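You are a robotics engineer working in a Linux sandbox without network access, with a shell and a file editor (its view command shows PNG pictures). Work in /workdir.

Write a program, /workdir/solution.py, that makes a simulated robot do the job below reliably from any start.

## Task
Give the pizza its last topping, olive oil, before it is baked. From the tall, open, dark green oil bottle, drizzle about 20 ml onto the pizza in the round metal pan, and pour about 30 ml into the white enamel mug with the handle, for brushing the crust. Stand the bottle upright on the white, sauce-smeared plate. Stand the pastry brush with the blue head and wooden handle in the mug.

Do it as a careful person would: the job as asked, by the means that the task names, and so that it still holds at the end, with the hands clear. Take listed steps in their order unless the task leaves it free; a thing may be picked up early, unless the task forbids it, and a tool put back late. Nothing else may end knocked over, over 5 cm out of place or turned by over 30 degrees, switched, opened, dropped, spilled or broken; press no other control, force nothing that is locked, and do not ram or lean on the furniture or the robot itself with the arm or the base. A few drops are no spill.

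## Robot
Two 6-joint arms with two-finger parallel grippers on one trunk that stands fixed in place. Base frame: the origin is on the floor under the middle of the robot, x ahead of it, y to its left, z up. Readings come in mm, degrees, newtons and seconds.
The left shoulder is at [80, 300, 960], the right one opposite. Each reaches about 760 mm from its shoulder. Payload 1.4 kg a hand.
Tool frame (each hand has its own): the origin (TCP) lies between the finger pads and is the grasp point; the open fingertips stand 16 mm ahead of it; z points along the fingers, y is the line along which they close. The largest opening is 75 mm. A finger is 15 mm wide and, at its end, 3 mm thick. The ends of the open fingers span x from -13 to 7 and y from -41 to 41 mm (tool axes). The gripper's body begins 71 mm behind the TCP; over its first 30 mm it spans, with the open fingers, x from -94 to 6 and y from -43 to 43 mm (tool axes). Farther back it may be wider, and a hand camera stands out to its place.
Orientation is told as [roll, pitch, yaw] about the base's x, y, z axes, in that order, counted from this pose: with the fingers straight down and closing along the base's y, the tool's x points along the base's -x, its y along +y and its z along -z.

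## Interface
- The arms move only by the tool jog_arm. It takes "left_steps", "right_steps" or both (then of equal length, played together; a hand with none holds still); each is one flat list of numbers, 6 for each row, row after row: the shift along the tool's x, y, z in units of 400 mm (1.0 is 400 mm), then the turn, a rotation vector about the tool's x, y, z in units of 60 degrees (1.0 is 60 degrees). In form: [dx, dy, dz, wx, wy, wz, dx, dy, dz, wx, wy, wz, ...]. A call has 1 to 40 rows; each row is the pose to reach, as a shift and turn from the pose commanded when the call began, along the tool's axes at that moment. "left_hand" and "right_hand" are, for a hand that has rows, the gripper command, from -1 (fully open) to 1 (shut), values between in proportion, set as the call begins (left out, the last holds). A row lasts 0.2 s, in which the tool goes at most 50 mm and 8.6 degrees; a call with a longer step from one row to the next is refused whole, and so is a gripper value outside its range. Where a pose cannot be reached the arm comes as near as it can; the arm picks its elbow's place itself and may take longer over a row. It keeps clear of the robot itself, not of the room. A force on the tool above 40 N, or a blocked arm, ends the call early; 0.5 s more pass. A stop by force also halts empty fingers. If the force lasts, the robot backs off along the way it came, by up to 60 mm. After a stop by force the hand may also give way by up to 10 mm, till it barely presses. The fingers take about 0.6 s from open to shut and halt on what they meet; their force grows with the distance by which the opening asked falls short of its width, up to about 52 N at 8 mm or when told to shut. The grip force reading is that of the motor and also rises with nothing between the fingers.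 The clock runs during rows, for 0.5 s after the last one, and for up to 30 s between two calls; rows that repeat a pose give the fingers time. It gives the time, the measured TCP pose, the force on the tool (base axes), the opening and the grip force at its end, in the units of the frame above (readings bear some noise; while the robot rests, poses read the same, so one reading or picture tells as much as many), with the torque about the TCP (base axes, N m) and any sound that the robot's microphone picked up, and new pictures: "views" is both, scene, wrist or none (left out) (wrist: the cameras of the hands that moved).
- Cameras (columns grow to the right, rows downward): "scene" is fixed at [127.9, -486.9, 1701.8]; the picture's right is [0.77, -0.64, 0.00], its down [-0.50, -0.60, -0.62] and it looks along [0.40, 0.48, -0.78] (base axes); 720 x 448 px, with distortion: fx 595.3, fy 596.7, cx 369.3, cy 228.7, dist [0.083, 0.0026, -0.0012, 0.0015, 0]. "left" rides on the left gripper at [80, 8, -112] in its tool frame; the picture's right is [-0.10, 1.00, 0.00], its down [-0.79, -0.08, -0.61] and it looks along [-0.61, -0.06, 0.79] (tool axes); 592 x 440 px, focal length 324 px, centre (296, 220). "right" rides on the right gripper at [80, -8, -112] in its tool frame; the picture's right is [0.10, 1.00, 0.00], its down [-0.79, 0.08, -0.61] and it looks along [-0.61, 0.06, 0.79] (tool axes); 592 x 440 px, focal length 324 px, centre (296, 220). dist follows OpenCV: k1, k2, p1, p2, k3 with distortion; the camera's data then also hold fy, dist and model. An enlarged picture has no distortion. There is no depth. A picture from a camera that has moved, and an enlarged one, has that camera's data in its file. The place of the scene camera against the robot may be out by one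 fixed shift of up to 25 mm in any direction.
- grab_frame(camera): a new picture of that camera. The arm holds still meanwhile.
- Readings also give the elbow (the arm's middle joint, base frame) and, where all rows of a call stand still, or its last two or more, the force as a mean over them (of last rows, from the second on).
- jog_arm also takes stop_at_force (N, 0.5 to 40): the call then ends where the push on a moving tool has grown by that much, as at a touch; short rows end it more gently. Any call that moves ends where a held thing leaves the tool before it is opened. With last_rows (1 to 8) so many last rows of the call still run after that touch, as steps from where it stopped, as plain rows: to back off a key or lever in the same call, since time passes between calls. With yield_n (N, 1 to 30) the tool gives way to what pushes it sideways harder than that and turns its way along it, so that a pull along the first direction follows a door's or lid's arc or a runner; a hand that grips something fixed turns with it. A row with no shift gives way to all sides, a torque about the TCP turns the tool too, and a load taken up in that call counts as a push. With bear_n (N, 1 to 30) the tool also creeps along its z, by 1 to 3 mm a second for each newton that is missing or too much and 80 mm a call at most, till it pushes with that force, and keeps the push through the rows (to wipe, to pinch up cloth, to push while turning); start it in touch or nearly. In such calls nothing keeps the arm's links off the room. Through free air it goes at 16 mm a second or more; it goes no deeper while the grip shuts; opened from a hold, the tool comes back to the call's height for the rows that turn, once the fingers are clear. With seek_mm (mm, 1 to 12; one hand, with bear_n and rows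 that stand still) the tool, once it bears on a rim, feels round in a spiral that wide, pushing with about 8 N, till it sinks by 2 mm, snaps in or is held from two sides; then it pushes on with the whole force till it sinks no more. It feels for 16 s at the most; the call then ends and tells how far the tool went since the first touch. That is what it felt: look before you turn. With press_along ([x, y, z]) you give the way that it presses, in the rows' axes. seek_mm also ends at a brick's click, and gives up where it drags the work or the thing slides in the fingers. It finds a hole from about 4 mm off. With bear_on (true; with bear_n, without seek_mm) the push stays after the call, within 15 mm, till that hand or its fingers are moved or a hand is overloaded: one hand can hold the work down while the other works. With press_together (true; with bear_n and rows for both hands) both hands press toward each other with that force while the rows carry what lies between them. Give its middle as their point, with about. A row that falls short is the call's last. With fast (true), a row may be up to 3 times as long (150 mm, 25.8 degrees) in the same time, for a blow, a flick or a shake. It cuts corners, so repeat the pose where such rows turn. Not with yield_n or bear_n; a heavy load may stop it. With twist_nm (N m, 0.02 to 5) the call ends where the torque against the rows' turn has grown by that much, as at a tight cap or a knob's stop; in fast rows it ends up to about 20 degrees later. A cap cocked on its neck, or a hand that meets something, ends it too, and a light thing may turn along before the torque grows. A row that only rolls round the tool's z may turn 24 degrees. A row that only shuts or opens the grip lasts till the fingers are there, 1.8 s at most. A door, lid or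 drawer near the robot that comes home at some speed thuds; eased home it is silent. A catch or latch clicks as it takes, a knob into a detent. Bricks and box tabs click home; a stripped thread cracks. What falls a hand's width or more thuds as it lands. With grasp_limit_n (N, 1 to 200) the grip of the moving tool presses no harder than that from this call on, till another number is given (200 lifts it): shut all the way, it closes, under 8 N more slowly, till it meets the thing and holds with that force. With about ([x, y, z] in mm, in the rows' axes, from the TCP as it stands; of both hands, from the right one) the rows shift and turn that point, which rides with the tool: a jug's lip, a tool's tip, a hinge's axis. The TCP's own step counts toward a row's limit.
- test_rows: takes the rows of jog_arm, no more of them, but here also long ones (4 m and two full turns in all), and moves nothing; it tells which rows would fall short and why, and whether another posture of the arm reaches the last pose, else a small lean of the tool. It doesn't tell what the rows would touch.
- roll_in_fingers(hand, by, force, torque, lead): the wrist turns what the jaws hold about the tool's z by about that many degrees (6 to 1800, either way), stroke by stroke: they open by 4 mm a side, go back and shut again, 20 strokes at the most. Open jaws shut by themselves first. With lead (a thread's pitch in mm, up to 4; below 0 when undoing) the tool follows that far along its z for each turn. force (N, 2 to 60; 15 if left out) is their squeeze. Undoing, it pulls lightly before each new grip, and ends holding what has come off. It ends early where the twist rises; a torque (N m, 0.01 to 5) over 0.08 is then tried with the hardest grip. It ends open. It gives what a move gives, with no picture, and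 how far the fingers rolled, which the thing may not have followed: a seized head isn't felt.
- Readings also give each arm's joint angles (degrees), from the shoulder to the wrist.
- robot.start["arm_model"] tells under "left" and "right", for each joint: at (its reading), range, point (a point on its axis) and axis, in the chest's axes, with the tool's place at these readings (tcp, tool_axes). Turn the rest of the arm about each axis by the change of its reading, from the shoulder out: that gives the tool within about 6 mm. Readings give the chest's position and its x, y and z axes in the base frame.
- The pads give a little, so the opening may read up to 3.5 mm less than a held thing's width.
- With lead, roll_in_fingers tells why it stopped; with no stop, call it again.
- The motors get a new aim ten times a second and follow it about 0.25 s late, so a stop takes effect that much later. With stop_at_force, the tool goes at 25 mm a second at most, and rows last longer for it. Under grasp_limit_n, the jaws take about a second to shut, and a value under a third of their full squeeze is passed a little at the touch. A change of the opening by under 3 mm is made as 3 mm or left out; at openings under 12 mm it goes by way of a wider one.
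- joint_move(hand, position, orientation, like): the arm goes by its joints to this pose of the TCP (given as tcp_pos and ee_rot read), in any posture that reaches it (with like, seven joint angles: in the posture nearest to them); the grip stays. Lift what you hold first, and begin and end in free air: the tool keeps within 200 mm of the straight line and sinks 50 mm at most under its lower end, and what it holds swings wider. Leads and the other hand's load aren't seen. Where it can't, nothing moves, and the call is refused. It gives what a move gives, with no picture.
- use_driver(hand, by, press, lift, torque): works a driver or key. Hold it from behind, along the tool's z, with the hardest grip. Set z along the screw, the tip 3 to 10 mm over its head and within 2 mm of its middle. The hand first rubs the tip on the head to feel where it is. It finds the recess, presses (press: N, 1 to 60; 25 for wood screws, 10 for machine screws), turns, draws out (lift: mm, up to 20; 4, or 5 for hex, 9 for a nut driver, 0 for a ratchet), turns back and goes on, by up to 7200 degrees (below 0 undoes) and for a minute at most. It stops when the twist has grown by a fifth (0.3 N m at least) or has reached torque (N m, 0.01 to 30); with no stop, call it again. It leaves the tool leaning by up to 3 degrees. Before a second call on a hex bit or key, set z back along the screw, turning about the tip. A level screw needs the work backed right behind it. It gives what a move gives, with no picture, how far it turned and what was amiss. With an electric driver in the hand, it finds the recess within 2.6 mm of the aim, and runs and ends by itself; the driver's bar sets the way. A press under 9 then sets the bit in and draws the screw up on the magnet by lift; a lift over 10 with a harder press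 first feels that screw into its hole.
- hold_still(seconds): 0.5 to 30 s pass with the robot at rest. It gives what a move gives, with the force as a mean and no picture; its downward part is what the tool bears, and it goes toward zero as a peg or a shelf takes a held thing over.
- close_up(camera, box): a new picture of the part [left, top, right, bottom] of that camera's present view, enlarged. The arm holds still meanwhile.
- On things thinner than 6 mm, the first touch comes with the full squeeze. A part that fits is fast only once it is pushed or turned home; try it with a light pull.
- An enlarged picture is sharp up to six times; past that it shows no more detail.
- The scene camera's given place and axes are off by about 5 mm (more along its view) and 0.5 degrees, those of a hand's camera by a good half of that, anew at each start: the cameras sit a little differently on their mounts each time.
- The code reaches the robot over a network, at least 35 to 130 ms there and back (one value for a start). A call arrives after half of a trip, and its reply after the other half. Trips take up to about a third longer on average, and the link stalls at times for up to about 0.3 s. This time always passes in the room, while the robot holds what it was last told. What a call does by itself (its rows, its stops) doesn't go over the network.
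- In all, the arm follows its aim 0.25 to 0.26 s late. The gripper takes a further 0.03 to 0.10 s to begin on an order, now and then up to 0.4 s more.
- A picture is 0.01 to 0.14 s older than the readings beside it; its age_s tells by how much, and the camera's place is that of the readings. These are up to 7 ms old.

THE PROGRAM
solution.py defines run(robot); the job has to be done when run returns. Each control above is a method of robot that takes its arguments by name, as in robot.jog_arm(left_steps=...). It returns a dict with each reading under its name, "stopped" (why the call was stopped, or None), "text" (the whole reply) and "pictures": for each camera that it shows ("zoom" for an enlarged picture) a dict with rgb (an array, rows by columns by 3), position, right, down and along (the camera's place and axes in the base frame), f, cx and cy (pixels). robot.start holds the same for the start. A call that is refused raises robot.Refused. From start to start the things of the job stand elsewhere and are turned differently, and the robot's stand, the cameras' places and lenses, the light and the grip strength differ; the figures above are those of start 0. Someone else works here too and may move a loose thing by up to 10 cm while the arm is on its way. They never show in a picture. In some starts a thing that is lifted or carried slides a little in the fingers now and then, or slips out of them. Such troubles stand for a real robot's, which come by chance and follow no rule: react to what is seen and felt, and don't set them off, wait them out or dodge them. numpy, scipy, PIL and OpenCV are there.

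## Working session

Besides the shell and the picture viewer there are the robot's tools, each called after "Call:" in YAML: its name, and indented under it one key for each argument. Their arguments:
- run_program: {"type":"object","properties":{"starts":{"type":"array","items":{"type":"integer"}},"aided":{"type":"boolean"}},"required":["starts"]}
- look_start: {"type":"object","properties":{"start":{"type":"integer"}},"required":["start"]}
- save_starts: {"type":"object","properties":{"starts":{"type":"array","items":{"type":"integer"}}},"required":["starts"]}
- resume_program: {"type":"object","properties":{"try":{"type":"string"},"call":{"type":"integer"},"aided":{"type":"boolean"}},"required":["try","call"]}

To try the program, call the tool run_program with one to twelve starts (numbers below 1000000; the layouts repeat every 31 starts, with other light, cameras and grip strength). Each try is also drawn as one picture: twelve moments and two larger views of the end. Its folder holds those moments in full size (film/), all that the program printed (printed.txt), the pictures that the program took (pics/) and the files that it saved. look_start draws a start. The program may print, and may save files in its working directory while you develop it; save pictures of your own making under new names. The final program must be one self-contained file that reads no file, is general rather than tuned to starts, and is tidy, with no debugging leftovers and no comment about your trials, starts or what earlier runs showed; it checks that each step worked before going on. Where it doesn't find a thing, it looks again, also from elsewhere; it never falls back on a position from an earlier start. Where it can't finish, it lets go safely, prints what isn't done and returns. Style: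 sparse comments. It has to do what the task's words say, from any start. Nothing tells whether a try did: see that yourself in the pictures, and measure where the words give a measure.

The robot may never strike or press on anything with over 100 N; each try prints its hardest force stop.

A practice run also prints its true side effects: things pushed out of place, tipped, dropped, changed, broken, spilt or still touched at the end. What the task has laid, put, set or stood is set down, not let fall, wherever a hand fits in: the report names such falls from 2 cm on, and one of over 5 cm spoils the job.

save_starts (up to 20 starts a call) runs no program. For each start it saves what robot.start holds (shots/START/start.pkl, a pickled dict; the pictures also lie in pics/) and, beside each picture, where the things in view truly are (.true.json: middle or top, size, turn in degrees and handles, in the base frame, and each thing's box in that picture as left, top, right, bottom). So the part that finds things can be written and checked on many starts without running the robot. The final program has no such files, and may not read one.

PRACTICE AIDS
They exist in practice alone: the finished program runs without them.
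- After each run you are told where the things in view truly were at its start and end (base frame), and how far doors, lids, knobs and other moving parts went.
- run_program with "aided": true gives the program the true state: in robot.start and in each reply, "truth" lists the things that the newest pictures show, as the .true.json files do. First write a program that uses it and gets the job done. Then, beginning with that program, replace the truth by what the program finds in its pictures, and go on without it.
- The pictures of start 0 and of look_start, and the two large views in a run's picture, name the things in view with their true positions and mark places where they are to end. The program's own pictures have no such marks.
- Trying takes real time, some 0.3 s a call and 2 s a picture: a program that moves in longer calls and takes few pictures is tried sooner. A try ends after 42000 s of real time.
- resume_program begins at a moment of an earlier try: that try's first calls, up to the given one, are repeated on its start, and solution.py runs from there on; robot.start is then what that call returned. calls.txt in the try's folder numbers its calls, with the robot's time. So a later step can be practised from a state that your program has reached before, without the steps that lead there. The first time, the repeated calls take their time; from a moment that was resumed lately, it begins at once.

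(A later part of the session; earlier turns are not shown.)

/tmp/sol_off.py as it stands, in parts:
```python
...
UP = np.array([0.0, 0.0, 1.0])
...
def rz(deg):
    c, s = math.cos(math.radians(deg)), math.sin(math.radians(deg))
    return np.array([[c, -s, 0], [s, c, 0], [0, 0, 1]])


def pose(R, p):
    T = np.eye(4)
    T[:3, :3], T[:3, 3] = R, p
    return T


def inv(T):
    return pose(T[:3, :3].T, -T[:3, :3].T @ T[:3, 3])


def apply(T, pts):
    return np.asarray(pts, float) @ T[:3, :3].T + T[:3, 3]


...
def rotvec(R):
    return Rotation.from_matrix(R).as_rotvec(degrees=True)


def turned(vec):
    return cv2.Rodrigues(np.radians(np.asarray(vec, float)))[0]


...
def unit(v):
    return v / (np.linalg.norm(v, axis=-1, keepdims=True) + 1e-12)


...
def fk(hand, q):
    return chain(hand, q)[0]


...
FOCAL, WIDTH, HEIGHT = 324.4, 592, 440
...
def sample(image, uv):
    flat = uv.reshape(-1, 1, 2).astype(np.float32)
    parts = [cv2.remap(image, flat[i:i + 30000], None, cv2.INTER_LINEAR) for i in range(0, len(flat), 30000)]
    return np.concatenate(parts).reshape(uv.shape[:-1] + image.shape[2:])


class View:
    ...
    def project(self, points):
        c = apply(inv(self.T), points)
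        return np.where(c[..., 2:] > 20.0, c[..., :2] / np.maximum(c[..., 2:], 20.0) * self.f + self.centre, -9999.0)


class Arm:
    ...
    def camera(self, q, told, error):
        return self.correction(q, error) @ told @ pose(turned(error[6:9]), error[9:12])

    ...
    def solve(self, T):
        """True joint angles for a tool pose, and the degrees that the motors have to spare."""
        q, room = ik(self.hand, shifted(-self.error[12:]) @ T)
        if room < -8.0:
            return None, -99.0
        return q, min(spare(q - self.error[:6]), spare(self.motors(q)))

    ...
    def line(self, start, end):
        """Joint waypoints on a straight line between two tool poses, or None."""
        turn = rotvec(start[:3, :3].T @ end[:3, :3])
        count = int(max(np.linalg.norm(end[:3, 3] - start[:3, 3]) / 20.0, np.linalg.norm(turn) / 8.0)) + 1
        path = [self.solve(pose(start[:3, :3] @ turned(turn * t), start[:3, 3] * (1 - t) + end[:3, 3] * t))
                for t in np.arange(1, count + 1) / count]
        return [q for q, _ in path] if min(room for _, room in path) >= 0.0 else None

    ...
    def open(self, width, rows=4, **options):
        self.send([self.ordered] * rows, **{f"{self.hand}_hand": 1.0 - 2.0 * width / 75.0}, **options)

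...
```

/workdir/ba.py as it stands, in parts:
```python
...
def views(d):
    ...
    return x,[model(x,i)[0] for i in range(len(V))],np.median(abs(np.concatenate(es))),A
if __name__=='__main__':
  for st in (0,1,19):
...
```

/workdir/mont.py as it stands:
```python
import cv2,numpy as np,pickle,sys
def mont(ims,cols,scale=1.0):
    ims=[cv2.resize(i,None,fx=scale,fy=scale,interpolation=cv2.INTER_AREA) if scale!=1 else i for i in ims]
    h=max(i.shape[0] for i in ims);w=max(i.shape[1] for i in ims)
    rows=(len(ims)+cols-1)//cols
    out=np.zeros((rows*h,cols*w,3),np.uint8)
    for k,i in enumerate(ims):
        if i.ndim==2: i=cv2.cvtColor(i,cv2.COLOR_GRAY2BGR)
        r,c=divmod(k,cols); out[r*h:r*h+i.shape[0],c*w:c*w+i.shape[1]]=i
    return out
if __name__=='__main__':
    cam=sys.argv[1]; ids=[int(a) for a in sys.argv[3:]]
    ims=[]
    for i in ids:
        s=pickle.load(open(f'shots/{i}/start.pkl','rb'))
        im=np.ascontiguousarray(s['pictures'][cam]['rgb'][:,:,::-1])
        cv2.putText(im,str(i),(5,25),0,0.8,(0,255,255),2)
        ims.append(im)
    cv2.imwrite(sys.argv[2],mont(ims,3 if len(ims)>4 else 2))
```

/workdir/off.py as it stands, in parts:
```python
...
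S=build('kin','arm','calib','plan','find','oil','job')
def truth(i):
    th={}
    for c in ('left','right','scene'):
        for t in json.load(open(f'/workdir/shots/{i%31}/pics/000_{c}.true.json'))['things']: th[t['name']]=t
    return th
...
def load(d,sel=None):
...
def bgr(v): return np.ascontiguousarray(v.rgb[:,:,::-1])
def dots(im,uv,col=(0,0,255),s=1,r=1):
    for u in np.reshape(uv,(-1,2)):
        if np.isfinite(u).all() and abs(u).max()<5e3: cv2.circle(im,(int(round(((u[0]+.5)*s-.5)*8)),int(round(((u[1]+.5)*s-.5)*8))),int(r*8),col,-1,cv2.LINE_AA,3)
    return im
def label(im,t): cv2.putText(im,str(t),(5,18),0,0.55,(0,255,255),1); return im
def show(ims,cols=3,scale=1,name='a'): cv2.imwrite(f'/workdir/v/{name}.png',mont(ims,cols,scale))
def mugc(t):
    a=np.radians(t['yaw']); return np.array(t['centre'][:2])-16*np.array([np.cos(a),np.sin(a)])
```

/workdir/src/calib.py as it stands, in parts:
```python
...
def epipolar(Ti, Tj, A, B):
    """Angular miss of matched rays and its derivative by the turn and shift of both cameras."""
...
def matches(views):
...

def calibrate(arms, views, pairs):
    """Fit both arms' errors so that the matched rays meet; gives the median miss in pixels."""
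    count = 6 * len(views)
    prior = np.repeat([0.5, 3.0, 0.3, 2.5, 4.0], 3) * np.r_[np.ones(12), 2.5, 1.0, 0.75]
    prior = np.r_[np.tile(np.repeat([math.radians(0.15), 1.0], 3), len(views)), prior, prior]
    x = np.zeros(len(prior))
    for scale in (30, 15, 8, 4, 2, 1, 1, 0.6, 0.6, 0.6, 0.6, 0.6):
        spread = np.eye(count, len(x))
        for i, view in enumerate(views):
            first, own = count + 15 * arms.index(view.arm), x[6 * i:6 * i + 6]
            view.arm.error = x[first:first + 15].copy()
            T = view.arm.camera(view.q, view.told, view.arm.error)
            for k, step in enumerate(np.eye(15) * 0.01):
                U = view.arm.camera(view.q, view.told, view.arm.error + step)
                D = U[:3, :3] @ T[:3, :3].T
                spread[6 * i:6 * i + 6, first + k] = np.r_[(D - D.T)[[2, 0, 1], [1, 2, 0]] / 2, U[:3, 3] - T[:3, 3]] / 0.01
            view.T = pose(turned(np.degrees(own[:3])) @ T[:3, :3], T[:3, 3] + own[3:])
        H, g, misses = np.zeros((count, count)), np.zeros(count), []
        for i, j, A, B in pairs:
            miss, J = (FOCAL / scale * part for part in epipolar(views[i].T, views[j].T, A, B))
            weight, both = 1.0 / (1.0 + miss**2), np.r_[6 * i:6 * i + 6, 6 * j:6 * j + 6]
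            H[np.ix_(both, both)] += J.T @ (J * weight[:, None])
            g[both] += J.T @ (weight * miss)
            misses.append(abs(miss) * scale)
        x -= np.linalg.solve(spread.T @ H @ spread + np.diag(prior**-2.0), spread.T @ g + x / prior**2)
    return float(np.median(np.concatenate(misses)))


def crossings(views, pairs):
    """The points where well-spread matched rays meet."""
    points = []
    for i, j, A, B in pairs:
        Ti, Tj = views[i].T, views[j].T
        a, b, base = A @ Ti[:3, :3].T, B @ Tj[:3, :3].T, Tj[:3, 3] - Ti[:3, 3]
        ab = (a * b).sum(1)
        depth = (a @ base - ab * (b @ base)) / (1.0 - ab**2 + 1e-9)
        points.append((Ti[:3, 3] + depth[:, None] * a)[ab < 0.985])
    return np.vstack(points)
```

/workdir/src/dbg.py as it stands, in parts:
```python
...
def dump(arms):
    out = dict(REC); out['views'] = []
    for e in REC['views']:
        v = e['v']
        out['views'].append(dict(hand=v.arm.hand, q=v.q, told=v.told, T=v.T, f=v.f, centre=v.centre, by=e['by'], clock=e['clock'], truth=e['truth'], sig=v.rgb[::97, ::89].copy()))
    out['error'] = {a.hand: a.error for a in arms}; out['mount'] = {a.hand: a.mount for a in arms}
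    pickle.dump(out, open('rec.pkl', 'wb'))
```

```bash
cd /workdir; tail -n 22 runs/010_start0/log.txt | cut -c1-150; cat > t15.py <<'E'
from off import *
F=pickle.load(open('v/free.pkl','rb'))
for st in (0,1,19):
    rec,A,V=load(f'runs/010_start{st}',lambda k,e:k<18)
    for a in A:
        G=[f for f in F if f['st']==st and f['hand']==a.hand]
        D=[a.camera(f['q'],S.fk(a.hand,f['q'])@f['X'],a.error)@S.inv(f['T']) for f in G]
        sh=np.array([S.apply(d,S.apply(f['T'],[0,0,250]))-S.apply(f['T'],[0,0,250]) for d,f in zip(D,G)]); an=np.array([S.rotvec(d[:3,:3]) for d in D])
        print(st,a.hand,'shift',np.median(sh,0),'mad',np.median(abs(sh-np.median(sh,0)),0)*1.5,'ang',np.median(an,0).round(2).tolist(),np.median(abs(an-np.median(an,0)),0)*1.5)
rec,A,V=load('runs/010_start0',lambda k,e:k>=18)
show([label(bgr(v),v.n) for v in V[18:]],6,.52)
E
python t15.py
```

```text
real 54.4470853805542 sim 67.5
cal 0.1570120540801298 57 3450 742.5092369981519 [ 0.  -0.  -0.1 -4.9 -1.9  1.3 -0.2 -0.2 -0.1 -0.4  1.  -2.1 -4.9 -0.9  0.9] [-0.1  0.1  0.1 -1.   1.
olive oil bottle [ 0.8 -1.5  1.1] [0.5 0.7 0.8] [-0.1 -0.1 -0.3  0.7  0.3  0.1]
olive oil bottle [ 0.1 -0.1 -1.5] [-0.8 -0.2 -0.2] [ 0.1 -0.2  0.1  0.   0.2 -0.1]
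olive oil bottle [0.3 0.6 0.6] [0.3 0.6 0.6] [-0.  -0.1 -0.1  0.3  0.2  0.4]
olive oil bottle [ 1.5 -1.4 -0.5] [ 0.1 -0.  -0.5] [-0.   0.   0.   0.1 -0.  -0.1]
enamel mug [ 0.1 -0.3  0.6] [ 0.1 -0.3  0.6] [ 0.1  0.1 -0.3  0.3  0.3  0.3]
enamel mug [0.8 0.1 0.1] [0.8 0.1 0.1] [-0.1  0.1 -0.1 -0.1 -0.3  0.1]
side plate [-0.1 -0.8 -3.2] [-0.4  0.6  0.6] [-0.  -0.2  0.3 -0.1 -0.2  0. ]
side plate [ 1.4 -2.6  9. ] [ 0.8 -0.2  0.3] [-0.  -0.1  0.1 -0.3 -0.  -0.2]
pastry brush [ 1.   0.6 -0.1] [ 1.   0.6 -0.1] [-0.1  0.5 -0.5  0.3 -0.   0.1]
pastry brush [-2.4 -2.5 -1.1] [-0.6 -0.2 -0.6] [ 0.  -0.   0.2  0.   0.2  0.1]
pastry brush [ 3.1 -1.1  1.9] [ 0.8 -0.5  0.9] [-0.  -0.1 -0.1 -0.  -0.3  0. ]
olive oil bottle [0.6 0.9 0.5] [0.6 0.9 0.5] [ 0.2 -0.1  0.1 -0.2 -0.1 -0. ]
olive oil bottle [-0.1  0.4 -2.1] [ 0.6 -0.7  0.4] [-0.2  0.1 -0.1 -0.1 -0.3 -0.1]
olive oil bottle [-1.1 -0.1  0.6] [-1.1 -0.1  0.6] [ 0.2 -0.7  0.7 -0.5  0.4 -0. ]
olive oil bottle [-0.7 -0.2  1.6] [-0.7 -0.2 -1.4] [ 0.  -0.3  0.7 -0.8 -0.  -0.6]
enamel mug [-0.5  1.3 -2.4] [-0.3 -1.2 -0.3] [-0.   0.1  0.1  0.3  0.1 -0.2]
enamel mug [-0.7 -1.1  0.7] [-0.7 -1.1  0.7] [-0.1 -0.2 -0.   0.3  0.  -0.5]
side plate [-1.3 -0.4 -1.6] [1.5 1.2 1.1] [-0.1 -0.2 -0.  -0.4 -0.3  0. ]
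side plate [-2.2  1.  -0.8] [-0.7 -0.9  0.7] [-0.1 -0.2  0.   0.1  0.2  0.2]
pastry brush [-0.6  1.6 -2.6] [0.3 0.2 3.1] [-0.  -0.5  0.5 -0.5 -0.1 -0. ]
0 left shift [10.  -6.8 -3.1] mad [1.4 2.8 0.8] ang [-0.15, 0.3, -0.51] [0.1 0.1 0.2]
0 right shift [ 6.2 -8.3 -2.8] mad [1.1 1.6 0.9] ang [0.07, 0.23, -0.36] [0.  0.2 0.2]
1 left shift [-2.2 -6.3  2.4] mad [1.7 4.6 2.1] ang [-0.06, -0.28, -0.67] [0.1 0.1 0.2]
1 right shift [ -5.6 -10.    1.5] mad [2.2 2.1 1. ] ang [0.11, 0.01, -0.35] [0.1 0.1 0.2]
19 left shift [-16.5   2.7  -1.2] mad [0.9 2.3 1.6] ang [0.1, 0.61, 0.31] [0.1 0.1 0.2]
19 right shift [-14.5  -1.   -2. ] mad [1.9 1.7 1.3] ang [0.16, 0.82, 0.22] [0.2 0.2 0.1]
```

View /workdir/v/a.png

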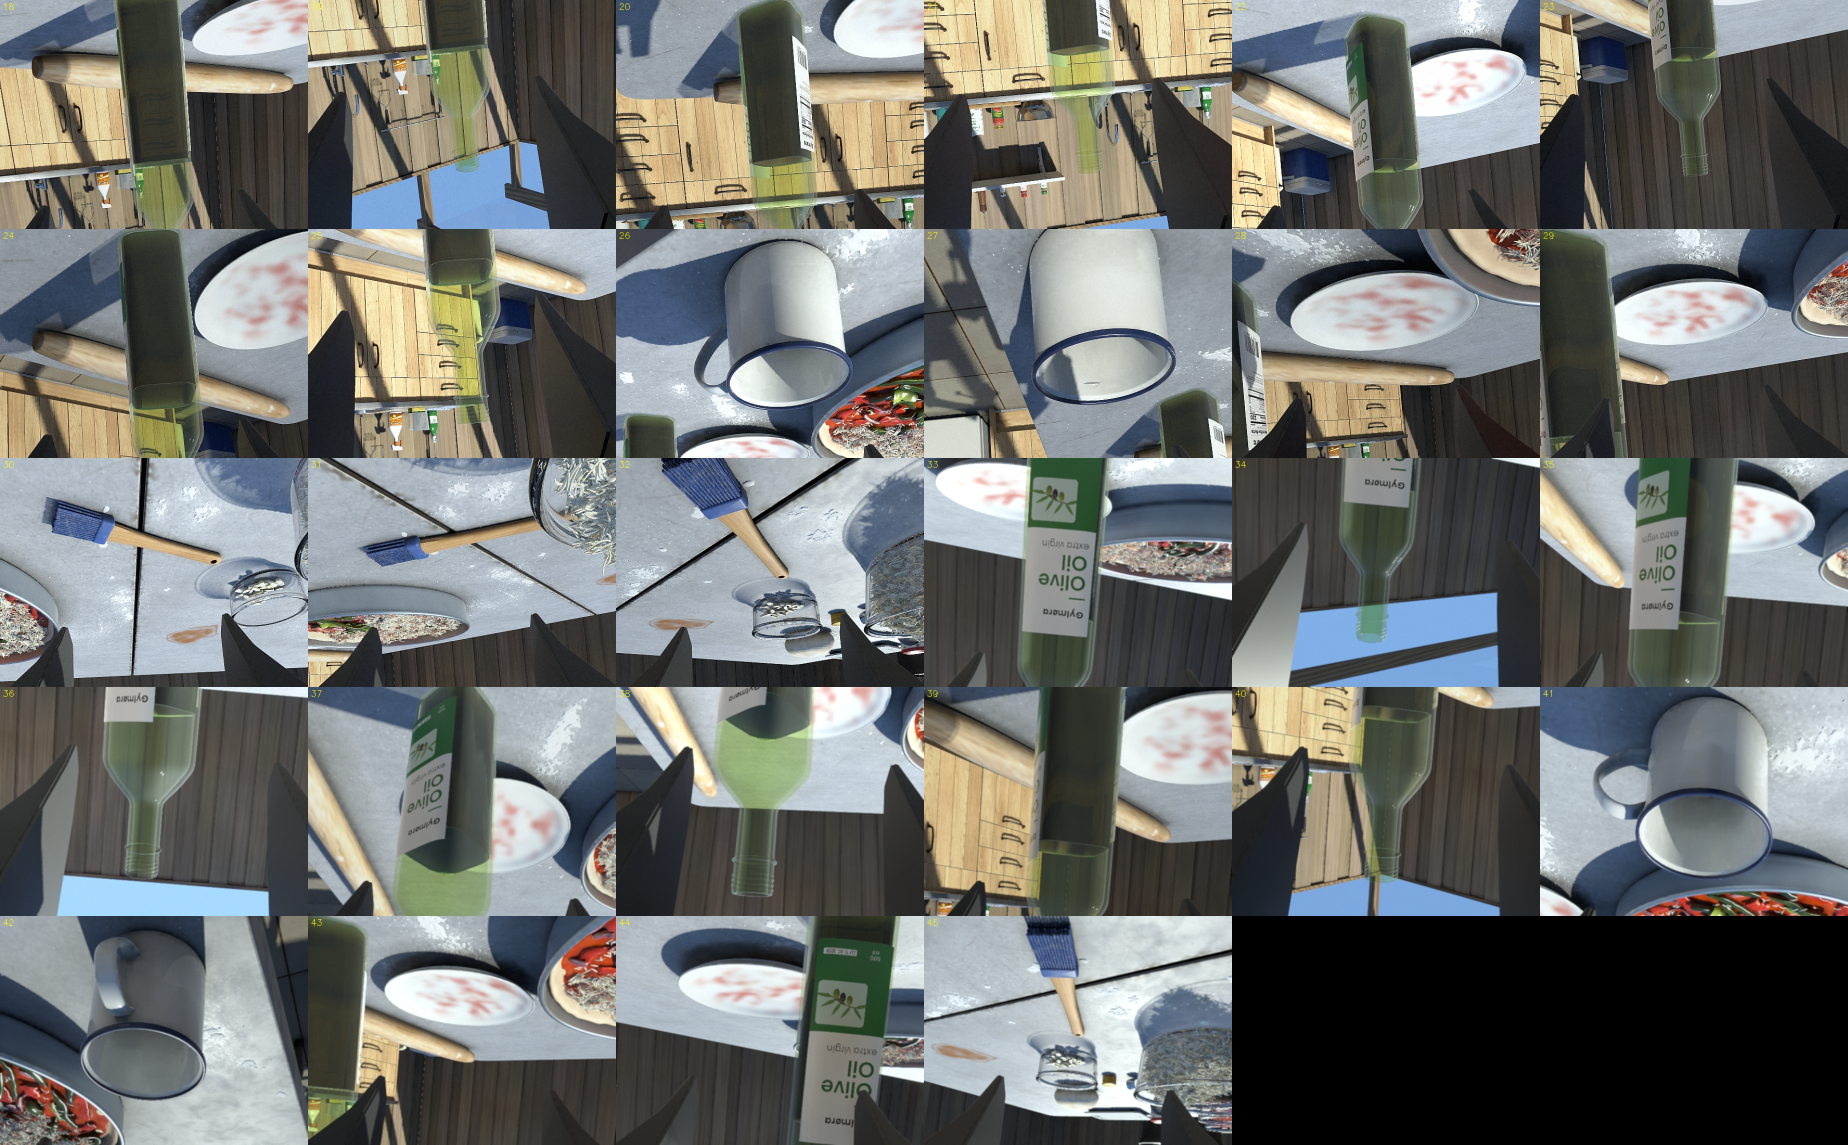

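```bash
cd /workdir; cat > src/find.py <<'E'


# Rims: radius, height over the table, and the brightness across them from inside to outside.
RIMS = {"pan": (180.6, 44.0, (-0.5, 1.0, -0.5)), "plate": (100.2, 19.0, (1.0, 0.0, -1.0)),
        "mug": (41.5, 78.0, (0.5, -1.0, 0.5))}


def edge_field(log, free, blur):
    """Edge directions as doubled angles, with a strength that saturates."""
    soft = cv2.GaussianBlur(log, (0, 0), max(0.8, blur / 2.0))
    gx, gy = cv2.Sobel(soft, -1, 1, 0) / 8.0, cv2.Sobel(soft, -1, 0, 1) / 8.0
    xx, yy, xy = (gx * gx).mean(2), (gy * gy).mean(2), (gx * gy).mean(2)
    size = np.sqrt(xx + yy) + 1e-6
    weight = cv2.erode(free, np.ones((5, 5))) / (size * (size + 0.03 / max(1.0, blur / 1.6)))
    return cv2.GaussianBlur(np.dstack([(xx - yy) * weight, 2.0 * xy * weight]), (0, 0), blur)


def grid(middle, half, step):
    across = np.arange(-round(half / step), round(half / step) + 1) * step
    return np.dstack(np.meshgrid(middle[0] + across, middle[1] + across))


def spread(view, image, xy, z):
    """The picture laid onto a level grid, and where it was seen."""
    uv = view.project(np.dstack([xy, np.full(xy.shape[:2], z)])).astype(np.float32)
    return cv2.remap(image, uv, None, cv2.INTER_LINEAR), cv2.remap(view.free, uv, None, cv2.INTER_LINEAR)


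def peaks(score, count, apart):
    score, found = score.copy(), []
    for _ in range(count):
        i, j = np.unravel_index(score.argmax(), score.shape)
        found.append((i, j))
        score[max(0, i - apart):i + apart + 1, max(0, j - apart):j + apart + 1] = -9.0
    return found


def ring(centre, radius, count=90):
    turn = np.arange(count) * 2.0 * math.pi / count
    return centre + radius * np.c_[np.cos(turn), np.sin(turn), np.zeros(count)]


def rim_points(name, view, foot, reach):
    """Where a rim shows within reach (mm) of its expected place: ring indices, pixels, normals, count in view."""
    radius, height, profile = RIMS[name]
    uv = view.project(ring(foot + height * UP, radius))
    along = unit(np.roll(uv, -1, 0) - np.roll(uv, 1, 0))
    normal = np.c_[along[:, 1], -along[:, 0]]
    pixel = view.f / np.linalg.norm(foot + height * UP - view.T[:3, 3])
    side, far = int(4 * max(2.0, 2.6 * pixel)), int(4 * max(2.0, reach * pixel))
    offsets = np.arange(-far - side, far + side + 1) / 4.0
    grey = cv2.GaussianBlur(view.log.mean(2), (0, 0), max(0.6, side / 16.0))
    across = sample(grey, uv[:, None] + normal[:, None] * offsets[:, None])
    answer = sum(w * across[:, k * side:k * side + 2 * far + 1] for k, w in enumerate(profile))
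    best, seen = answer.argmax(1), sample(view.free, uv) > 0.99
    good = seen & (answer.max(1) > 0.07) & (best > 0) & (best < 2 * far)
    return np.flatnonzero(good), (uv + normal * offsets[best + side, None])[good], normal[good], seen.sum()


def rim_misses(name, view, foot, points):
    radius, height, _ = RIMS[name]
    return ((view.project(ring(foot + height * UP, radius)[points[0]]) - points[1]) * points[2]).sum(1)


def fit_rim(name, views, foot, loose):
    """The fitted foot point and the share of the visible rim that agrees with it."""
    level = foot[2]
    for reach in (8.0, 4.0):
        marks = [(view, rim_points(name, view, foot, reach)) for view in views]
        scales = [view.f / np.linalg.norm(foot - view.T[:3, 3]) for view in views]
        if sum(len(points[0]) for _, points in marks) < 20:
            return foot, 0.0
        misses = lambda p: np.concatenate([rim_misses(name, v, p, m) / s for (v, m), s in zip(marks, scales)])
        foot = least_squares(lambda p: np.r_[misses(p), (p[2] - level) / loose], foot, loss="cauchy", f_scale=0.8).x
    return foot, (abs(misses(foot)) < 1.2).sum() / (sum(points[3] for _, points in marks) + 10.0)


def rim_candidates(name, views, middle, half, count):
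    radius, height, _ = RIMS[name]
    xy = grid(middle, half + radius, 3.0)
    field, seen = 0.0, 0.0
    for view in views:
        log, free = spread(view, view.log, xy, middle[2] + height)
        field, seen = field + edge_field(log, free, 1.2), seen + free
    x, y = grid((0.0, 0.0), radius + 6.0, 3.0).transpose(2, 0, 1)
    r = np.hypot(x, y) + 1e-6
    band = np.exp(-((r - radius) / 3.0) ** 2)
    band /= band.sum()
    blend = lambda image, kernel: cv2.filter2D(np.ascontiguousarray(image), -1, kernel, borderType=cv2.BORDER_CONSTANT)
    score = blend(field[..., 0], band * (x * x - y * y) / r**2) + blend(field[..., 1], band * 2 * x * y / r**2)
    score /= blend(seen, band) + 0.25 * math.sqrt(len(views))
    score[abs(xy - middle[:2]).max(2) > half] = -9.0
    return [(np.array([*xy[i, j], middle[2]]), score[i, j]) for i, j in peaks(score, count, 6)]
E
cat > t16.py <<'E'
from off import *
for d in sys.argv[1:]:
    rec,A,V=load(d,lambda k,e:k<18); V=V[:18]; th=truth(rec['start'])
    tr={'pan':th['pizza pan']['centre'][:2],'plate':th['side plate']['centre'][:2],'mug':mugc(th['enamel mug'])}
    z=742
    for name in S.RIMS:
        t=time.time(); C=S.rim_candidates(name,V,np.array([560,100,z]),620,4); o=[]
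        for p,s in C:
            f,sh=S.fit_rim(name,V,p,20.); o.append(f"{f-[*tr[name],740]} {s:.2f} {sh:.2f}")
        if name=='pan': z=S.fit_rim(name,V,C[0][0],20.)[0][2]
        print(rec['start'],name,' | '.join(o),round(time.time()-t,1))
E
python t16.py runs/010_start* runs/009_start*
```

```text
0 pan [ 8.9 -7.9 -4.1] 0.47 0.73 | [ 6.4 -8.2 -3.5] 0.35 0.32 | [ -4.1 -30.2   5.2] 0.31 0.12 | [-40.4  -5.4  -4.9] 0.31 0.18 2.6
0 plate [ 1.3 -7.7 -7.6] 0.44 0.04 | [ -8.9 -12.   -8.4] 0.27 0.10 | [ -6.2 210.8  -4.2] 0.23 0.17 | [ -3.1 -33.  -11.1] 0.21 0.04 1.9
0 mug [ 7.7 -7.  -1.4] 0.44 0.46 | [-9.5 74.6 -3.5] 0.13 0.09 | [  7.5 -15.4  -5. ] 0.13 0.17 | [-163.   366.2   -6. ] 0.13 0.16 1.7
1 pan [-1.7 -9.5  2.9] 0.59 0.53 | [  3.2 -33.8   3. ] 0.31 0.12 | [-28.6 -11.8   8.4] 0.29 0.10 | [ 6.3  0.7 -1.9] 0.29 0.23 2.4
1 plate [-10.  -17.6   2.1] 0.50 0.08 | [-22.2 -16.9   2.8] 0.31 0.13 | [ -8.4 -25.2  -1.9] 0.26 0.08 | [-22.9  -1.7  -1.5] 0.24 0.11 1.9
1 mug [-4.2 -7.1  1.8] 0.37 0.34 | [-410.1   99.2    2.7] 0.14 0.30 | [-191.7 -103.3    3. ] 0.13 0.09 | [-192.3 -161.6    2.7] 0.13 0.12 1.8
19 pan [-15.6   2.9  -4.5] 0.43 0.50 | [-44.   10.    4.7] 0.36 0.13 | [-69.5  17.8   0.7] 0.33 0.12 | [-53.2 -13.9   5. ] 0.31 0.10 2.4
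19 plate [ -9.7  -6.7 -10.4] 0.44 0.05 | [-28.   -1.3  -8.8] 0.27 0.14 | [-18.3 -17.8  -7.3] 0.22 0.06 | [ 24.8 230.1  -3.3] 0.21 0.11 2.0
19 mug [-16.3  -1.2  -0.7] 0.37 0.40 | [ 158.  -362.1   -7.4] 0.14 0.07 | [272.5 630.2 -16.9] 0.14 0.15 | [ 223.3 -279.4   -1.8] 0.13 0.11 1.7
24 pan [-18.2   6.8  -3.9] 0.49 0.39 | [-48.4   8.5   4.2] 0.40 0.10 | [-43.7 -12.6  -4.1] 0.33 0.11 | [-18.4 -18.9  -2.4] 0.32 0.11 2.3
24 plate [-16.1   2.9  -8.3] 0.46 0.09 | [-26.9  -8.1  -8.4] 0.30 0.12 | [-24.6   8.6  -9.9] 0.24 0.11 | [ 78.6 257.   -2.5] 0.23 0.12 1.7
24 mug [-14.1   6.3   1.3] 0.33 0.30 | [-18.2  19.3  -3. ] 0.15 0.17 | [-300.1  155.6   41.6] 0.14 0.36 | [-122.4 -255.7   -6. ] 0.13 0.11 1.6
26 pan [-10.7  -1.3   1.2] 0.48 0.28 | [-34.4  -4.9   3.8] 0.38 0.14 | [ 6.4 -7.9  1. ] 0.29 0.11 | [-35.1 -23.9   0.8] 0.29 0.10 2.3
26 plate [-22.1  -8.4  -2.9] 0.38 0.08 | [-24.7 -23.6  -3. ] 0.29 0.10 | [-42.2  -8.2   0.4] 0.23 0.05 | [-29.   17.7   3.6] 0.23 0.06 1.9
26 mug [-6.6 -2.3 -0.2] 0.42 0.40 | [-288.   618.1  -20.9] 0.18 0.40 | [-186.  -597.    -1.7] 0.12 0.21 | [-235.5  473.5   25.5] 0.12 0.30 1.5
9 pan [-12.4   1.7  -2.5] 0.44 0.40 | [-43.7   4.9   7.3] 0.36 0.11 | [-15.9  10.6   0.8] 0.31 0.14 | [-48.8  24.6   1.6] 0.30 0.13 2.3
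9 plate [-15.5  -2.9  -6.3] 0.41 0.16 | [-29.3  -6.5  -1.6] 0.25 0.10 | [ 39.6 210.   -3.5] 0.22 0.15 | [  7.2 219.8  -6.3] 0.21 0.11 1.8
9 mug [-7.9 -3.   2.1] 0.35 0.40 | [-144.4  -93.5    0. ] 0.14 0.11 | [-150.8 -142.8   -4.4] 0.13 0.11 | [-147.1  134.    -2.4] 0.13 0.15 1.6
```

```bash
cd /workdir; sed -i 's/normal = np.c_\[along\[:, 1\], -along\[:, 0\]\]/normal = np.c_[-along[:, 1], along[:, 0]]/' src/find.py; cat > t17.py <<'E'
from off import *
from scipy.optimize import least_squares
ims=[]
for d in sys.argv[1:]:
    rec,A,V=load(d); th=truth(rec['start'])
    tr={'pan':th['pizza pan']['centre'][:2],'plate':th['side plate']['centre'][:2],'mug':mugc(th['enamel mug'])}
    for name in S.RIMS:
        p=S.rim_candidates(name,V[:18],np.array([*tr[name],740]),60,1)[0][0]
        f,sh=S.fit_rim(name,V[:18],p,20.); r0=S.RIMS[name]
        M=[(v,S.rim_points(name,v,f,4.)) for v in V[:18]]
        def res(x):
            S.RIMS[name]=(x[3],*r0[1:]); return np.concatenate([S.rim_misses(name,v,x[:3],m) for v,m in M])
        o=least_squares(res,[*f,r0[0]],loss='cauchy',f_scale=.5); S.RIMS[name]=r0
        print(rec['start'],name,f-[*tr[name],740],round(sh,2),o.x-[*tr[name],740,0],np.median(abs(o.fun)).round(2),len(o.fun),sum(m[3] for v,m in M))
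        if d==sys.argv[1]:
            vs=sorted(M,key=lambda e:-e[1][3])[:3]+[(v,None) for v in V[18:] if v.f>500 and (S.sample(v.free,v.project(S.ring(f+r0[1]*S.UP,r0[0])))>0).mean()>.6][:1]
            for v,m in vs:
                u=v.project(S.ring(f+r0[1]*S.UP,r0[0])); c=u.mean(0); s=min(4,380/np.ptp(u,axis=0).max())
                W=np.array([[s,0,220-s*c[0]],[0,s,150-s*c[1]]]); im=cv2.warpAffine(bgr(v),W,(440,300),flags=cv2.INTER_CUBIC)
                dots(im,u*s+W[:,2],(0,0,255))
                if m: dots(im,m[1]*s+W[:,2],(0,255,0))
                ims.append(im)
show(ims,4)
E
python t17.py runs/010_start19 runs/010_start[01] runs/009_start*
```

```text
19 pan [-15.5   3.2  -4.6] 0.51 [-15.4   3.4  -4.6 180.7] 0.5 758 811
19 plate [-15.9  -0.1  -4. ] 0.46 [-16.3  -1.1  -4.1  99.1] 0.35 724 897
19 mug [-18.4  -0.2   0.6] 0.44 [-17.4   0.1  -0.5  42.9] 0.34 678 750
0 pan [ 8.9 -7.9 -4.1] 0.72 [  9.3  -8.   -4.4 181. ] 0.31 766 784
0 plate [  2.9 -10.1  -2.3] 0.4 [  4.1 -10.4  -3.   99.4] 0.45 685 887
0 mug [ 7.7 -7.1 -1.4] 0.46 [ 8.  -7.5 -3.  43.1] 0.29 680 788
1 pan [-1.7 -9.4  3. ] 0.52 [ -0.2  -9.4   2.3 181.8] 0.33 762 810
1 plate [ -4.4 -10.2   2.7] 0.63 [ -5.1 -10.5   3.   99.5] 0.27 812 893
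1 mug [-4.3 -7.   1.7] 0.35 [-2.9 -7.4  1.7 43.1] 0.37 692 859
24 pan [-16.5   6.8  -4.8] 0.4 [-16.3   6.7  -4.3 179.8] 0.53 599 834
24 plate [-13.9   5.4  -2.4] 0.4 [-14.4   5.8  -1.3  99.1] 0.46 625 790
24 mug [-14.3   3.8   2.3] 0.31 [-14.5   4.    2.4  42.1] 0.78 483 622
26 pan [-11.2   2.5  -1.8] 0.36 [-11.2   1.8  -1.5 179.8] 0.65 467 526
26 plate [-5.1 -0.2 -9.2] 0.39 [-7.2 -0.4 -7.8 98.9] 0.49 731 860
26 mug [-6.6 -2.3 -0.2] 0.39 [-6.6 -1.  -0.5 42.6] 0.43 543 624
9 pan [-12.1   1.8  -2.6] 0.4 [-13.1   1.8  -1.6 179.5] 0.6 664 825
9 plate [-13.6   1.5   0.8] 0.29 [-14.1   2.6   1.6  99.2] 0.59 509 797
9 mug [-7.8 -3.   2.1] 0.38 [-7.8 -2.6  1.5 42.4] 0.58 558 678
```

View /workdir/v/a.png

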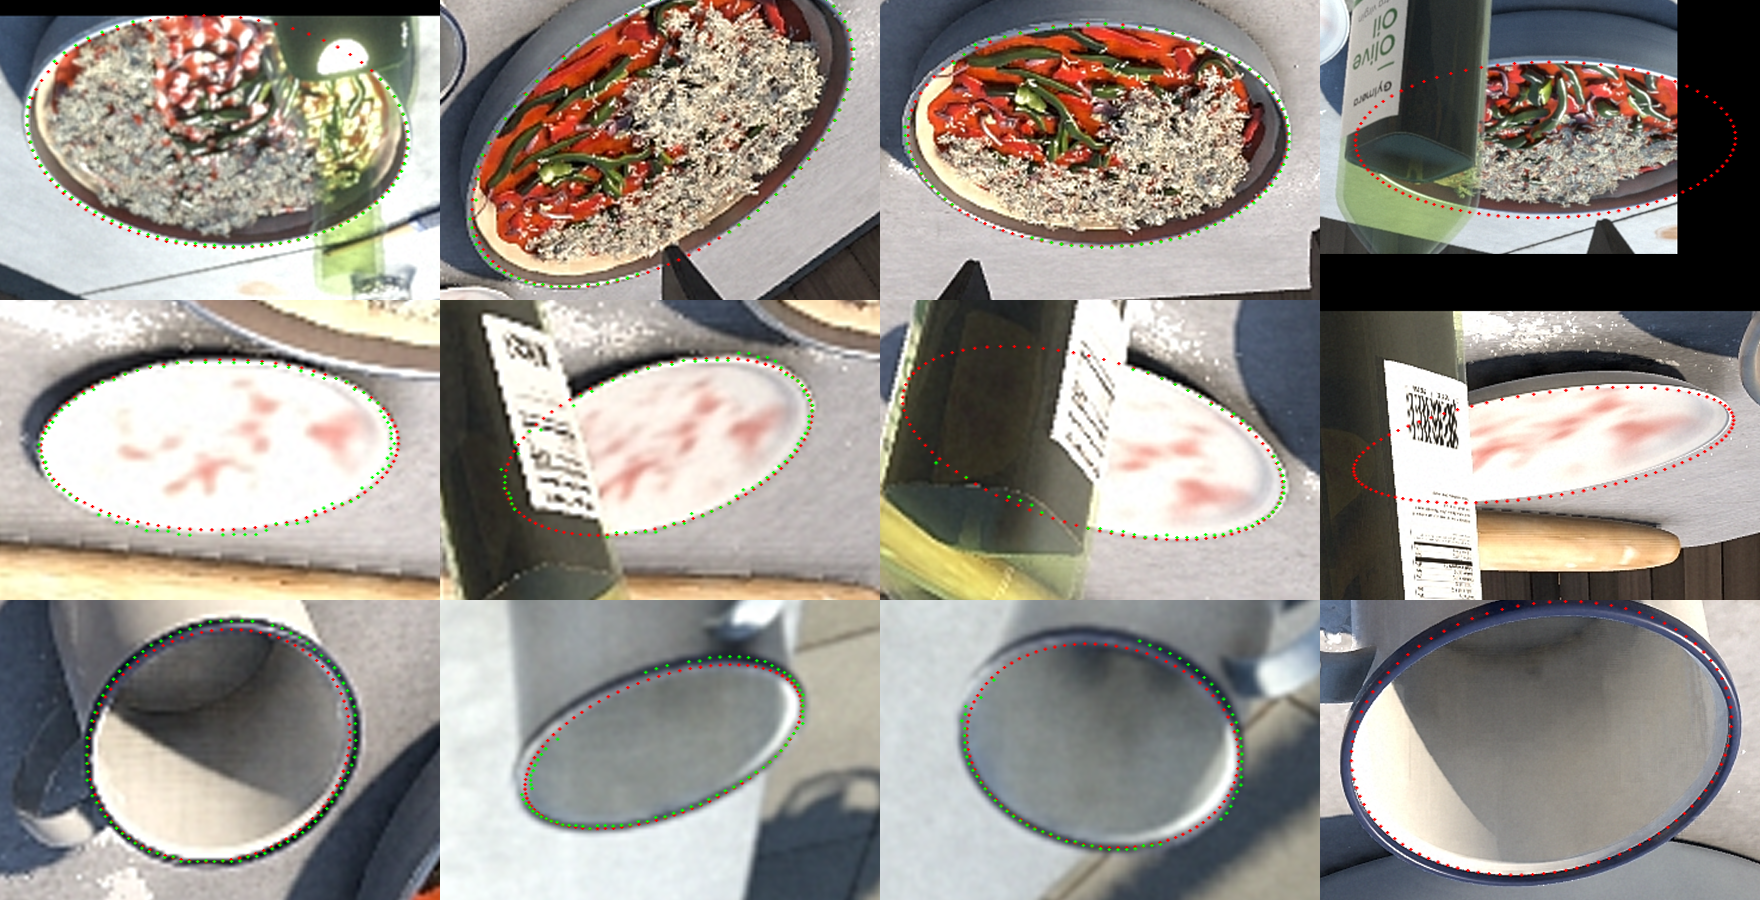

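```bash
cd /workdir; python - <<'E'
s=open('src/find.py').read()
s=s.replace('(100.2, 19.0','(99.3, 19.0').replace('(41.5, 78.0','(43.0, 78.0')
a=s.index('def rim_misses'); b=s.index('def rim_candidates')
s=s[:a]+'''def rim_misses(name, view, foot, points):
    """Pixel misses, and their derivative by the camera's turn and shift and by the foot point."""
    radius, height, _ = RIMS[name]
    rim, normal = ring(foot + height * UP, radius)[points[0]], points[2]
    uv, away = view.project(rim), rim - view.T[:3, 3]
    pull = np.c_[normal * view.f, -(normal * (uv - view.centre)).sum(1)] @ view.T[:3, :3].T / (away @ view.T[:3, 2:3])
    return ((uv - points[1]) * normal).sum(1), np.c_[np.cross(pull, away), -pull, pull]


def fit_rim(name, views, foot, loose):
    """The fitted foot point and the share of the visible rim that agrees with it."""
    level, share = foot[2], 0.0
    for reach in (8.0, 6.0, 4.0):
        marks = [(view, rim_points(name, view, foot, reach)) for view in views]
        if sum(len(points[0]) for _, points in marks) < 20:
            return foot, 0.0
        for _ in range(4):
            rows = [np.c_[rim_misses(name, view, foot, points)] * np.linalg.norm(foot - view.T[:3, 3]) / view.f
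                    for view, points in marks]
            miss, J = np.vstack(rows)[:, 0], np.vstack(rows)[:, 7:]
            weighted = J.T / (1.0 + (4.0 * miss / reach) ** 2)
            foot = foot - np.linalg.solve(weighted @ J + np.diag([0.01, 0.01, loose**-2]),
                                          weighted @ miss + UP * (foot[2] - level) / loose**2)
        share = (abs(miss) < 1.5).sum() / (sum(points[3] for _, points in marks) + 10.0)
    return foot, share


'''+s[b:]
open('src/find.py','w').write(s)
s=open('src/calib.py').read()
a=s.index('def calibrate'); b=s.index('def crossings')
s=s[:a]+'''class Calibration:
    """Fits both arms' errors so that matched rays meet and known rims lie level on one table."""

    def __init__(self, arms, views):
        self.arms, self.views, self.pairs = arms, views, matches(views)
        each = np.r_[np.repeat([0.5, 3.0, 0.3, 2.5], 3), 10.0, 4.0, 3.0]
        # Unknowns: each view's own small error, three rims' shifts, both arms' errors, the table's height.
        self.prior = np.r_[np.tile(np.repeat([math.radians(0.15), 1.0], 3), len(views)), [50.0, 50.0, 0.7] * 3, each, each, 50.0]
        self.x, self.count = np.zeros(len(self.prior)), 6 * len(views) + 9

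    def place_views(self):
        """Sets the views' poses; gives the derivative of poses and rims by the unknowns."""
        spread = np.eye(self.count, len(self.x))
        spread[self.count - 7::3, -1] = 1.0
        for i, view in enumerate(self.views):
            first, own = self.count + 15 * self.arms.index(view.arm), self.x[6 * i:6 * i + 6]
            view.arm.error = self.x[first:first + 15].copy()
            T = view.arm.camera(view.q, view.told, view.arm.error)
            for k, step in enumerate(np.eye(15) * 0.01):
                U = view.arm.camera(view.q, view.told, view.arm.error + step)
                D = U[:3, :3] @ T[:3, :3].T
                spread[6 * i:6 * i + 6, first + k] = np.r_[(D - D.T)[[2, 0, 1], [1, 2, 0]] / 2, U[:3, 3] - T[:3, 3]] / 0.01
            view.T = pose(turned(np.degrees(own[:3])) @ T[:3, :3], T[:3, 3] + own[3:])
        return spread

    def fit(self, scales, feet=None):
        """Gives the median miss of the matched rays in pixels."""
        for scale in scales:
            spread, terms = self.place_views(), []
            for i, j, A, B in self.pairs:
                miss, J = epipolar(self.views[i].T, self.views[j].T, A, B)
                terms.append((miss * FOCAL, J * FOCAL, min(scale, 0.6) if feet else scale, np.r_[6 * i:6 * i + 6, 6 * j:6 * j + 6]))
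            typical = float(np.median(abs(np.concatenate([term[0] for term in terms]))))
            for k, name in enumerate(feet or ()):
                own = np.arange(3) + self.count - 9 + 3 * k
                foot = feet[name] + spread[own] @ self.x
                for i, view in enumerate(self.views):
                    miss, J = rim_misses(name, view, foot, rim_points(name, view, foot, 3.0 + 2.0 * scale))
                    terms.append((miss, J, scale, np.r_[6 * i:6 * i + 6, own]))
            H, g = np.zeros((self.count, self.count)), np.zeros(self.count)
            for miss, J, width, own in terms:
                weighted = J.T / (width**2 + miss**2)
                H[np.ix_(own, own)] += weighted @ J
                g[own] += weighted @ miss
            self.x -= np.linalg.solve(spread.T @ H @ spread + np.diag(self.prior**-2.0), spread.T @ g + self.x / self.prior**2)
        self.place_views()
        return typical

    def level(self):
        """The median height at which well-spread rays meet."""
        heights = []
        for i, j, A, B in self.pairs:
            Ti, Tj = self.views[i].T, self.views[j].T
            a, b, base = A @ Ti[:3, :3].T, B @ Tj[:3, :3].T, Tj[:3, 3] - Ti[:3, 3]
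            ab = (a * b).sum(1)
            z = Ti[2, 3] + a[:, 2] * (a @ base - ab * (b @ base)) / (1.0 - ab**2 + 1e-9)
            heights += list(z[(ab < 0.985) & (z > 500.0)])
        return float(np.median(heights))
'''
open('src/calib.py','w').write(s)
E
cat > t18.py <<'E'
from off import *
F=pickle.load(open('v/free.pkl','rb'))
for d in sys.argv[1:]:
    rec,A,V=load(d); st=rec['start']; th=truth(st); W=V[18:]; V=V[:18]; t=time.time()
    tr={'pan':th['pizza pan']['centre'][:2],'plate':th['side plate']['centre'][:2],'mug':mugc(th['enamel mug'])}
    for a in A: a.error[:]=0
    for v in V: v.T=v.arm.camera(v.q,v.told,v.arm.error)
    C=S.Calibration(A,V); e=C.fit((30,15,8,4,2,1,1,.6,.6,.6)); z=C.level()-8
    feet={n:S.fit_rim(n,V,S.rim_candidates(n,V,np.array([560,100,z]),620,1)[0][0],20.)[0] for n in S.RIMS}
    zz=np.mean([f[2] for f in feet.values()]); feet={n:np.r_[f[:2],zz] for n,f in feet.items()}
    e2=C.fit((3,2,2,1,1,1,.7,.7,.7,.7),feet)
    o=[S.fit_rim(n,V,f+[0,0,C.x[-1]]+C.x[C.count-9+3*k:][:3],20.) for k,(n,f) in enumerate(feet.items())]
    print(st,round(z,1),round(e,2),round(e2,2),[(str(f-[*tr[n],740]),round(float(s),2)) for n,(f,s) in zip(feet,o)],round(time.time()-t))
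    for v in W: v.T=v.arm.camera(v.q,v.told,v.arm.error)
    if W:
        for n,(f,s) in zip(feet,o):
            r=[(v.arm.hand[0],S.fit_rim(n,[v],f,.01)) for v in W]; print('   ',n,[h+str((g-f)[:2]) for h,(g,s) in r if s>.55])
        pickle.dump(({a.hand:a.error for a in A},[v.T for v in V+W],[f for f,s in o]),open(f'v/cal{st}.pkl','wb'))
    for a in A:
        G=[f for f in F if f['st']==st and f['hand']==a.hand]
        if not G: continue
        D=[a.camera(f['q'],S.fk(a.hand,f['q'])@f['X'],a.error)@S.inv(f['T']) for f in G]
        sh=np.array([S.apply(d,S.apply(f['T'],[0,0,250]))-S.apply(f['T'],[0,0,250]) for d,f in zip(D,G)]); an=np.array([S.rotvec(d[:3,:3]) for d in D])
        print('   ',a.hand,'shift',np.median(sh,0),'mad',np.median(abs(sh-np.median(sh,0)),0)*1.5,'ang',np.median(an,0).round(2).tolist(),np.median(abs(an-np.median(an,0)),0)*1.5)
E
python t18.py runs/010_start* runs/009_start*
```

```text
0 734.8 0.16 0.16 [('[ 8.1 -7.4  0.3]', 0.83), ('[ 6.  -8.2  0.3]', 0.53), ('[ 7.8 -6.8  0.5]', 0.85)] 21
    pan ['r[-6.1  3.3]']
    plate ['l[ 2.7 -4.9]', 'l[ 4.4 -4.2]', 'r[-1.6  5. ]']
    mug ['l[ 2.1 -4.7]', 'l[ 2.3 -1.1]', 'r[0.8 0.9]', 'r[0.2 0.1]']
    left shift [ 9.8 -8.3  0.4] mad [1.7 2.8 1.2] ang [-0.08, 0.16, -0.41] [0.1 0.1 0.2]
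    right shift [ 6.3 -6.6  0.6] mad [0.7 1.5 0.8] ang [0.12, 0.07, -0.28] [0.1 0.1 0.2]
1 739.8 0.14 0.14 [('[-4.1 -8.6  4.9]', 0.81), ('[-7.8 -8.5  5.3]', 0.77), ('[-5.2 -7.2  5.1]', 0.82)] 22
    pan ['l[0.9 0.8]', 'l[ 6.8 -1. ]', 'r[-3.1 -3.5]', 'r[-1.8 -5.1]']
    plate ['l[-1.5  2.5]', 'r[-14.8   2. ]', 'r[-1.2 -2.1]', 'r[-1.7 -3.7]']
    mug ['l[0.6 0.9]', 'l[0.1 1.5]', 'l[-5.5 10. ]', 'l[5.3 6.9]', 'l[0.5 0.3]', 'l[ 1.9 -2.1]', 'r[-7.8 -6.4]', 'r[-3.8  2.7]', 'r[-3.7 -3.3]', 'r[-4.1 -3.5]', 'r[-4.7  0.9]']
    left shift [-2.5 -7.   4.9] mad [1.6 2.  1.5] ang [-0.09, -0.06, -0.68] [0.1 0.1 0.2]
    right shift [-6.5 -8.7  4.3] mad [1.  1.6 0.9] ang [0.05, 0.12, -0.3] [0.2 0.1 0.2]
19 735.8 0.16 0.16 [('[-15.6   3.1   2.5]', 0.83), ('[-15.6   0.9   3. ]', 0.67), ('[-16.2  -0.3   3.7]', 0.94)] 21
    pan ['l[-1.5  1.1]', 'l[-7.8  8. ]']
    plate ['r[-2.2  2.7]', 'r[-2.8 -3.5]']
    mug ['l[ 0.5 -1.4]', 'l[-1.7  0.7]', 'r[ -0.3 -19.1]', 'r[-1.8  1.5]', 'r[1.2 0.5]']
    left shift [-16.    1.5   2.6] mad [1.  2.1 1.5] ang [-0.08, 0.32, 0.36] [0.2 0.1 0.2]
    right shift [-14.7   1.    3. ] mad [1.4 1.6 1. ] ang [0.24, 0.3, 0.31] [0.3 0.2 0.2]
24 736.6 0.18 0.18 [('[-12.1   7.3   1.2]', 0.85), ('[-10.3   5.8   1.2]', 0.73), ('[-12.2   4.1   2.5]', 0.9)] 24
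26 729.9 0.14 0.15 [('[-4.6  1.6 -0.8]', 0.72), ('[-3.  -0.2 -3.5]', 0.71), ('[-2.1 -0.9 -0.7]', 0.87)] 18
9 742.2 0.17 0.17 [('[-4.1  6.9  0.6]', 0.84), ('[-1.7  5.7  0.8]', 0.71), ('[-2.4  1.6  1.3]', 0.89)] 22
```

```bash
cd /workdir; cat > t19.py <<'E'
from off import *
def getv(st):
    rec,A,V=load(f'runs/010_start{st}'); err,Ts,feet=pickle.load(open(f'v/cal{st}.pkl','rb')); th=truth(st)
    for v,T in zip(V,Ts): v.T=T
    for a in A: a.error=err[a.hand]
    sh=(feet[1]-[*th['side plate']['centre'][:2],740]+feet[2]-[*mugc(th['enamel mug']),740])/2
    b=th['olive oil bottle']; return V,S.pose(S.rz(b['yaw']),np.array([*b['centre'][:2],740])+sh),sh,th
def rect(v,B,z0,z1,off=None,s=4,w=45):
    c=S.apply(S.inv(B),v.T[:3,3]); az=np.degrees(np.arctan2(c[1],c[0]))
    a=az if off is None else np.round(az/90)*90
    u,z=np.meshgrid(np.arange(-w*s,w*s)/s,np.arange(z1*s,z0*s,-1)/s)
    P=S.apply(B@S.pose(S.rz(a),[0,0,0]),np.dstack([u*0+(off or 0),u,z]))
    im=cv2.remap(bgr(v),v.project(P).astype(np.float32),None,cv2.INTER_CUBIC)
    for zz in range(z0,z1,10):
        y=int((z1-zz)*s); cv2.line(im,(0,y),(14,y),(0,0,255),1); cv2.line(im,(2*w*s-14,y),(2*w*s,y),(0,0,255),1)
        if zz%20==0: cv2.putText(im,str(zz),(14,y+4),0,.4,(0,255,255),1)
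    for uu in range(-40,41,10): cv2.line(im,((uu+w)*s,20),((uu+w)*s,34),(0,0,255),1)
    return label(im,f'{v.n} az{az:.0f} h{c[2]:.0f} d{np.hypot(*c[:2]):.0f}')
if __name__=='__main__':
    ims=[]
    for st in (0,1,19):
        V,B,sh,th=getv(st)
        for v in V[18:]:
            if abs(v.f/324.4-2.2)<.05:
                c=S.apply(S.inv(B),v.T[:3,3]); print(st,v.n,round(np.degrees(np.arctan2(c[1],c[0]))),round(c[2]),end=' | ')
    V,B,sh,th=getv(0)
    show([rect(V[k],B,100,300) for k in (19,21,34,36,40)],5)
E
python t19.py
```

```text
0 18 -178 155 | 0 19 -178 155 | 0 20 157 209 | 0 21 157 209 | 0 22 -154 260 | 0 23 -154 260 | 0 24 -176 290 | 0 25 -176 290 | 0 33 -97 160 | 0 34 -97 160 | 0 35 -132 194 | 0 36 -132 194 | 0 37 -135 314 | 0 38 -135 314 | 0 39 -169 207 | 0 40 -169 207 | 1 18 49 288 | 1 19 49 288 | 1 20 12 297 | 1 21 12 297 | 1 22 12 148 | 1 23 12 148 | 1 24 -14 163 | 1 25 -14 163 | 1 33 123 162 | 1 34 123 162 | 1 35 73 222 | 1 36 73 222 | 1 37 101 278 | 1 38 101 278 | 1 39 143 251 | 1 40 143 251 | 19 18 138 153 | 19 19 138 153 | 19 20 112 206 | 19 21 112 206 | 19 22 164 257 | 19 23 164 257 | 19 24 139 285 | 19 25 139 285 | 19 32 -143 304 | 19 33 -143 304 | 19 34 -129 165 | 19 35 -129 165 | 19 36 -177 233 | 19 37 -177 233 | 19 38 -103 167 | 19 39 -103 167 | 
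```

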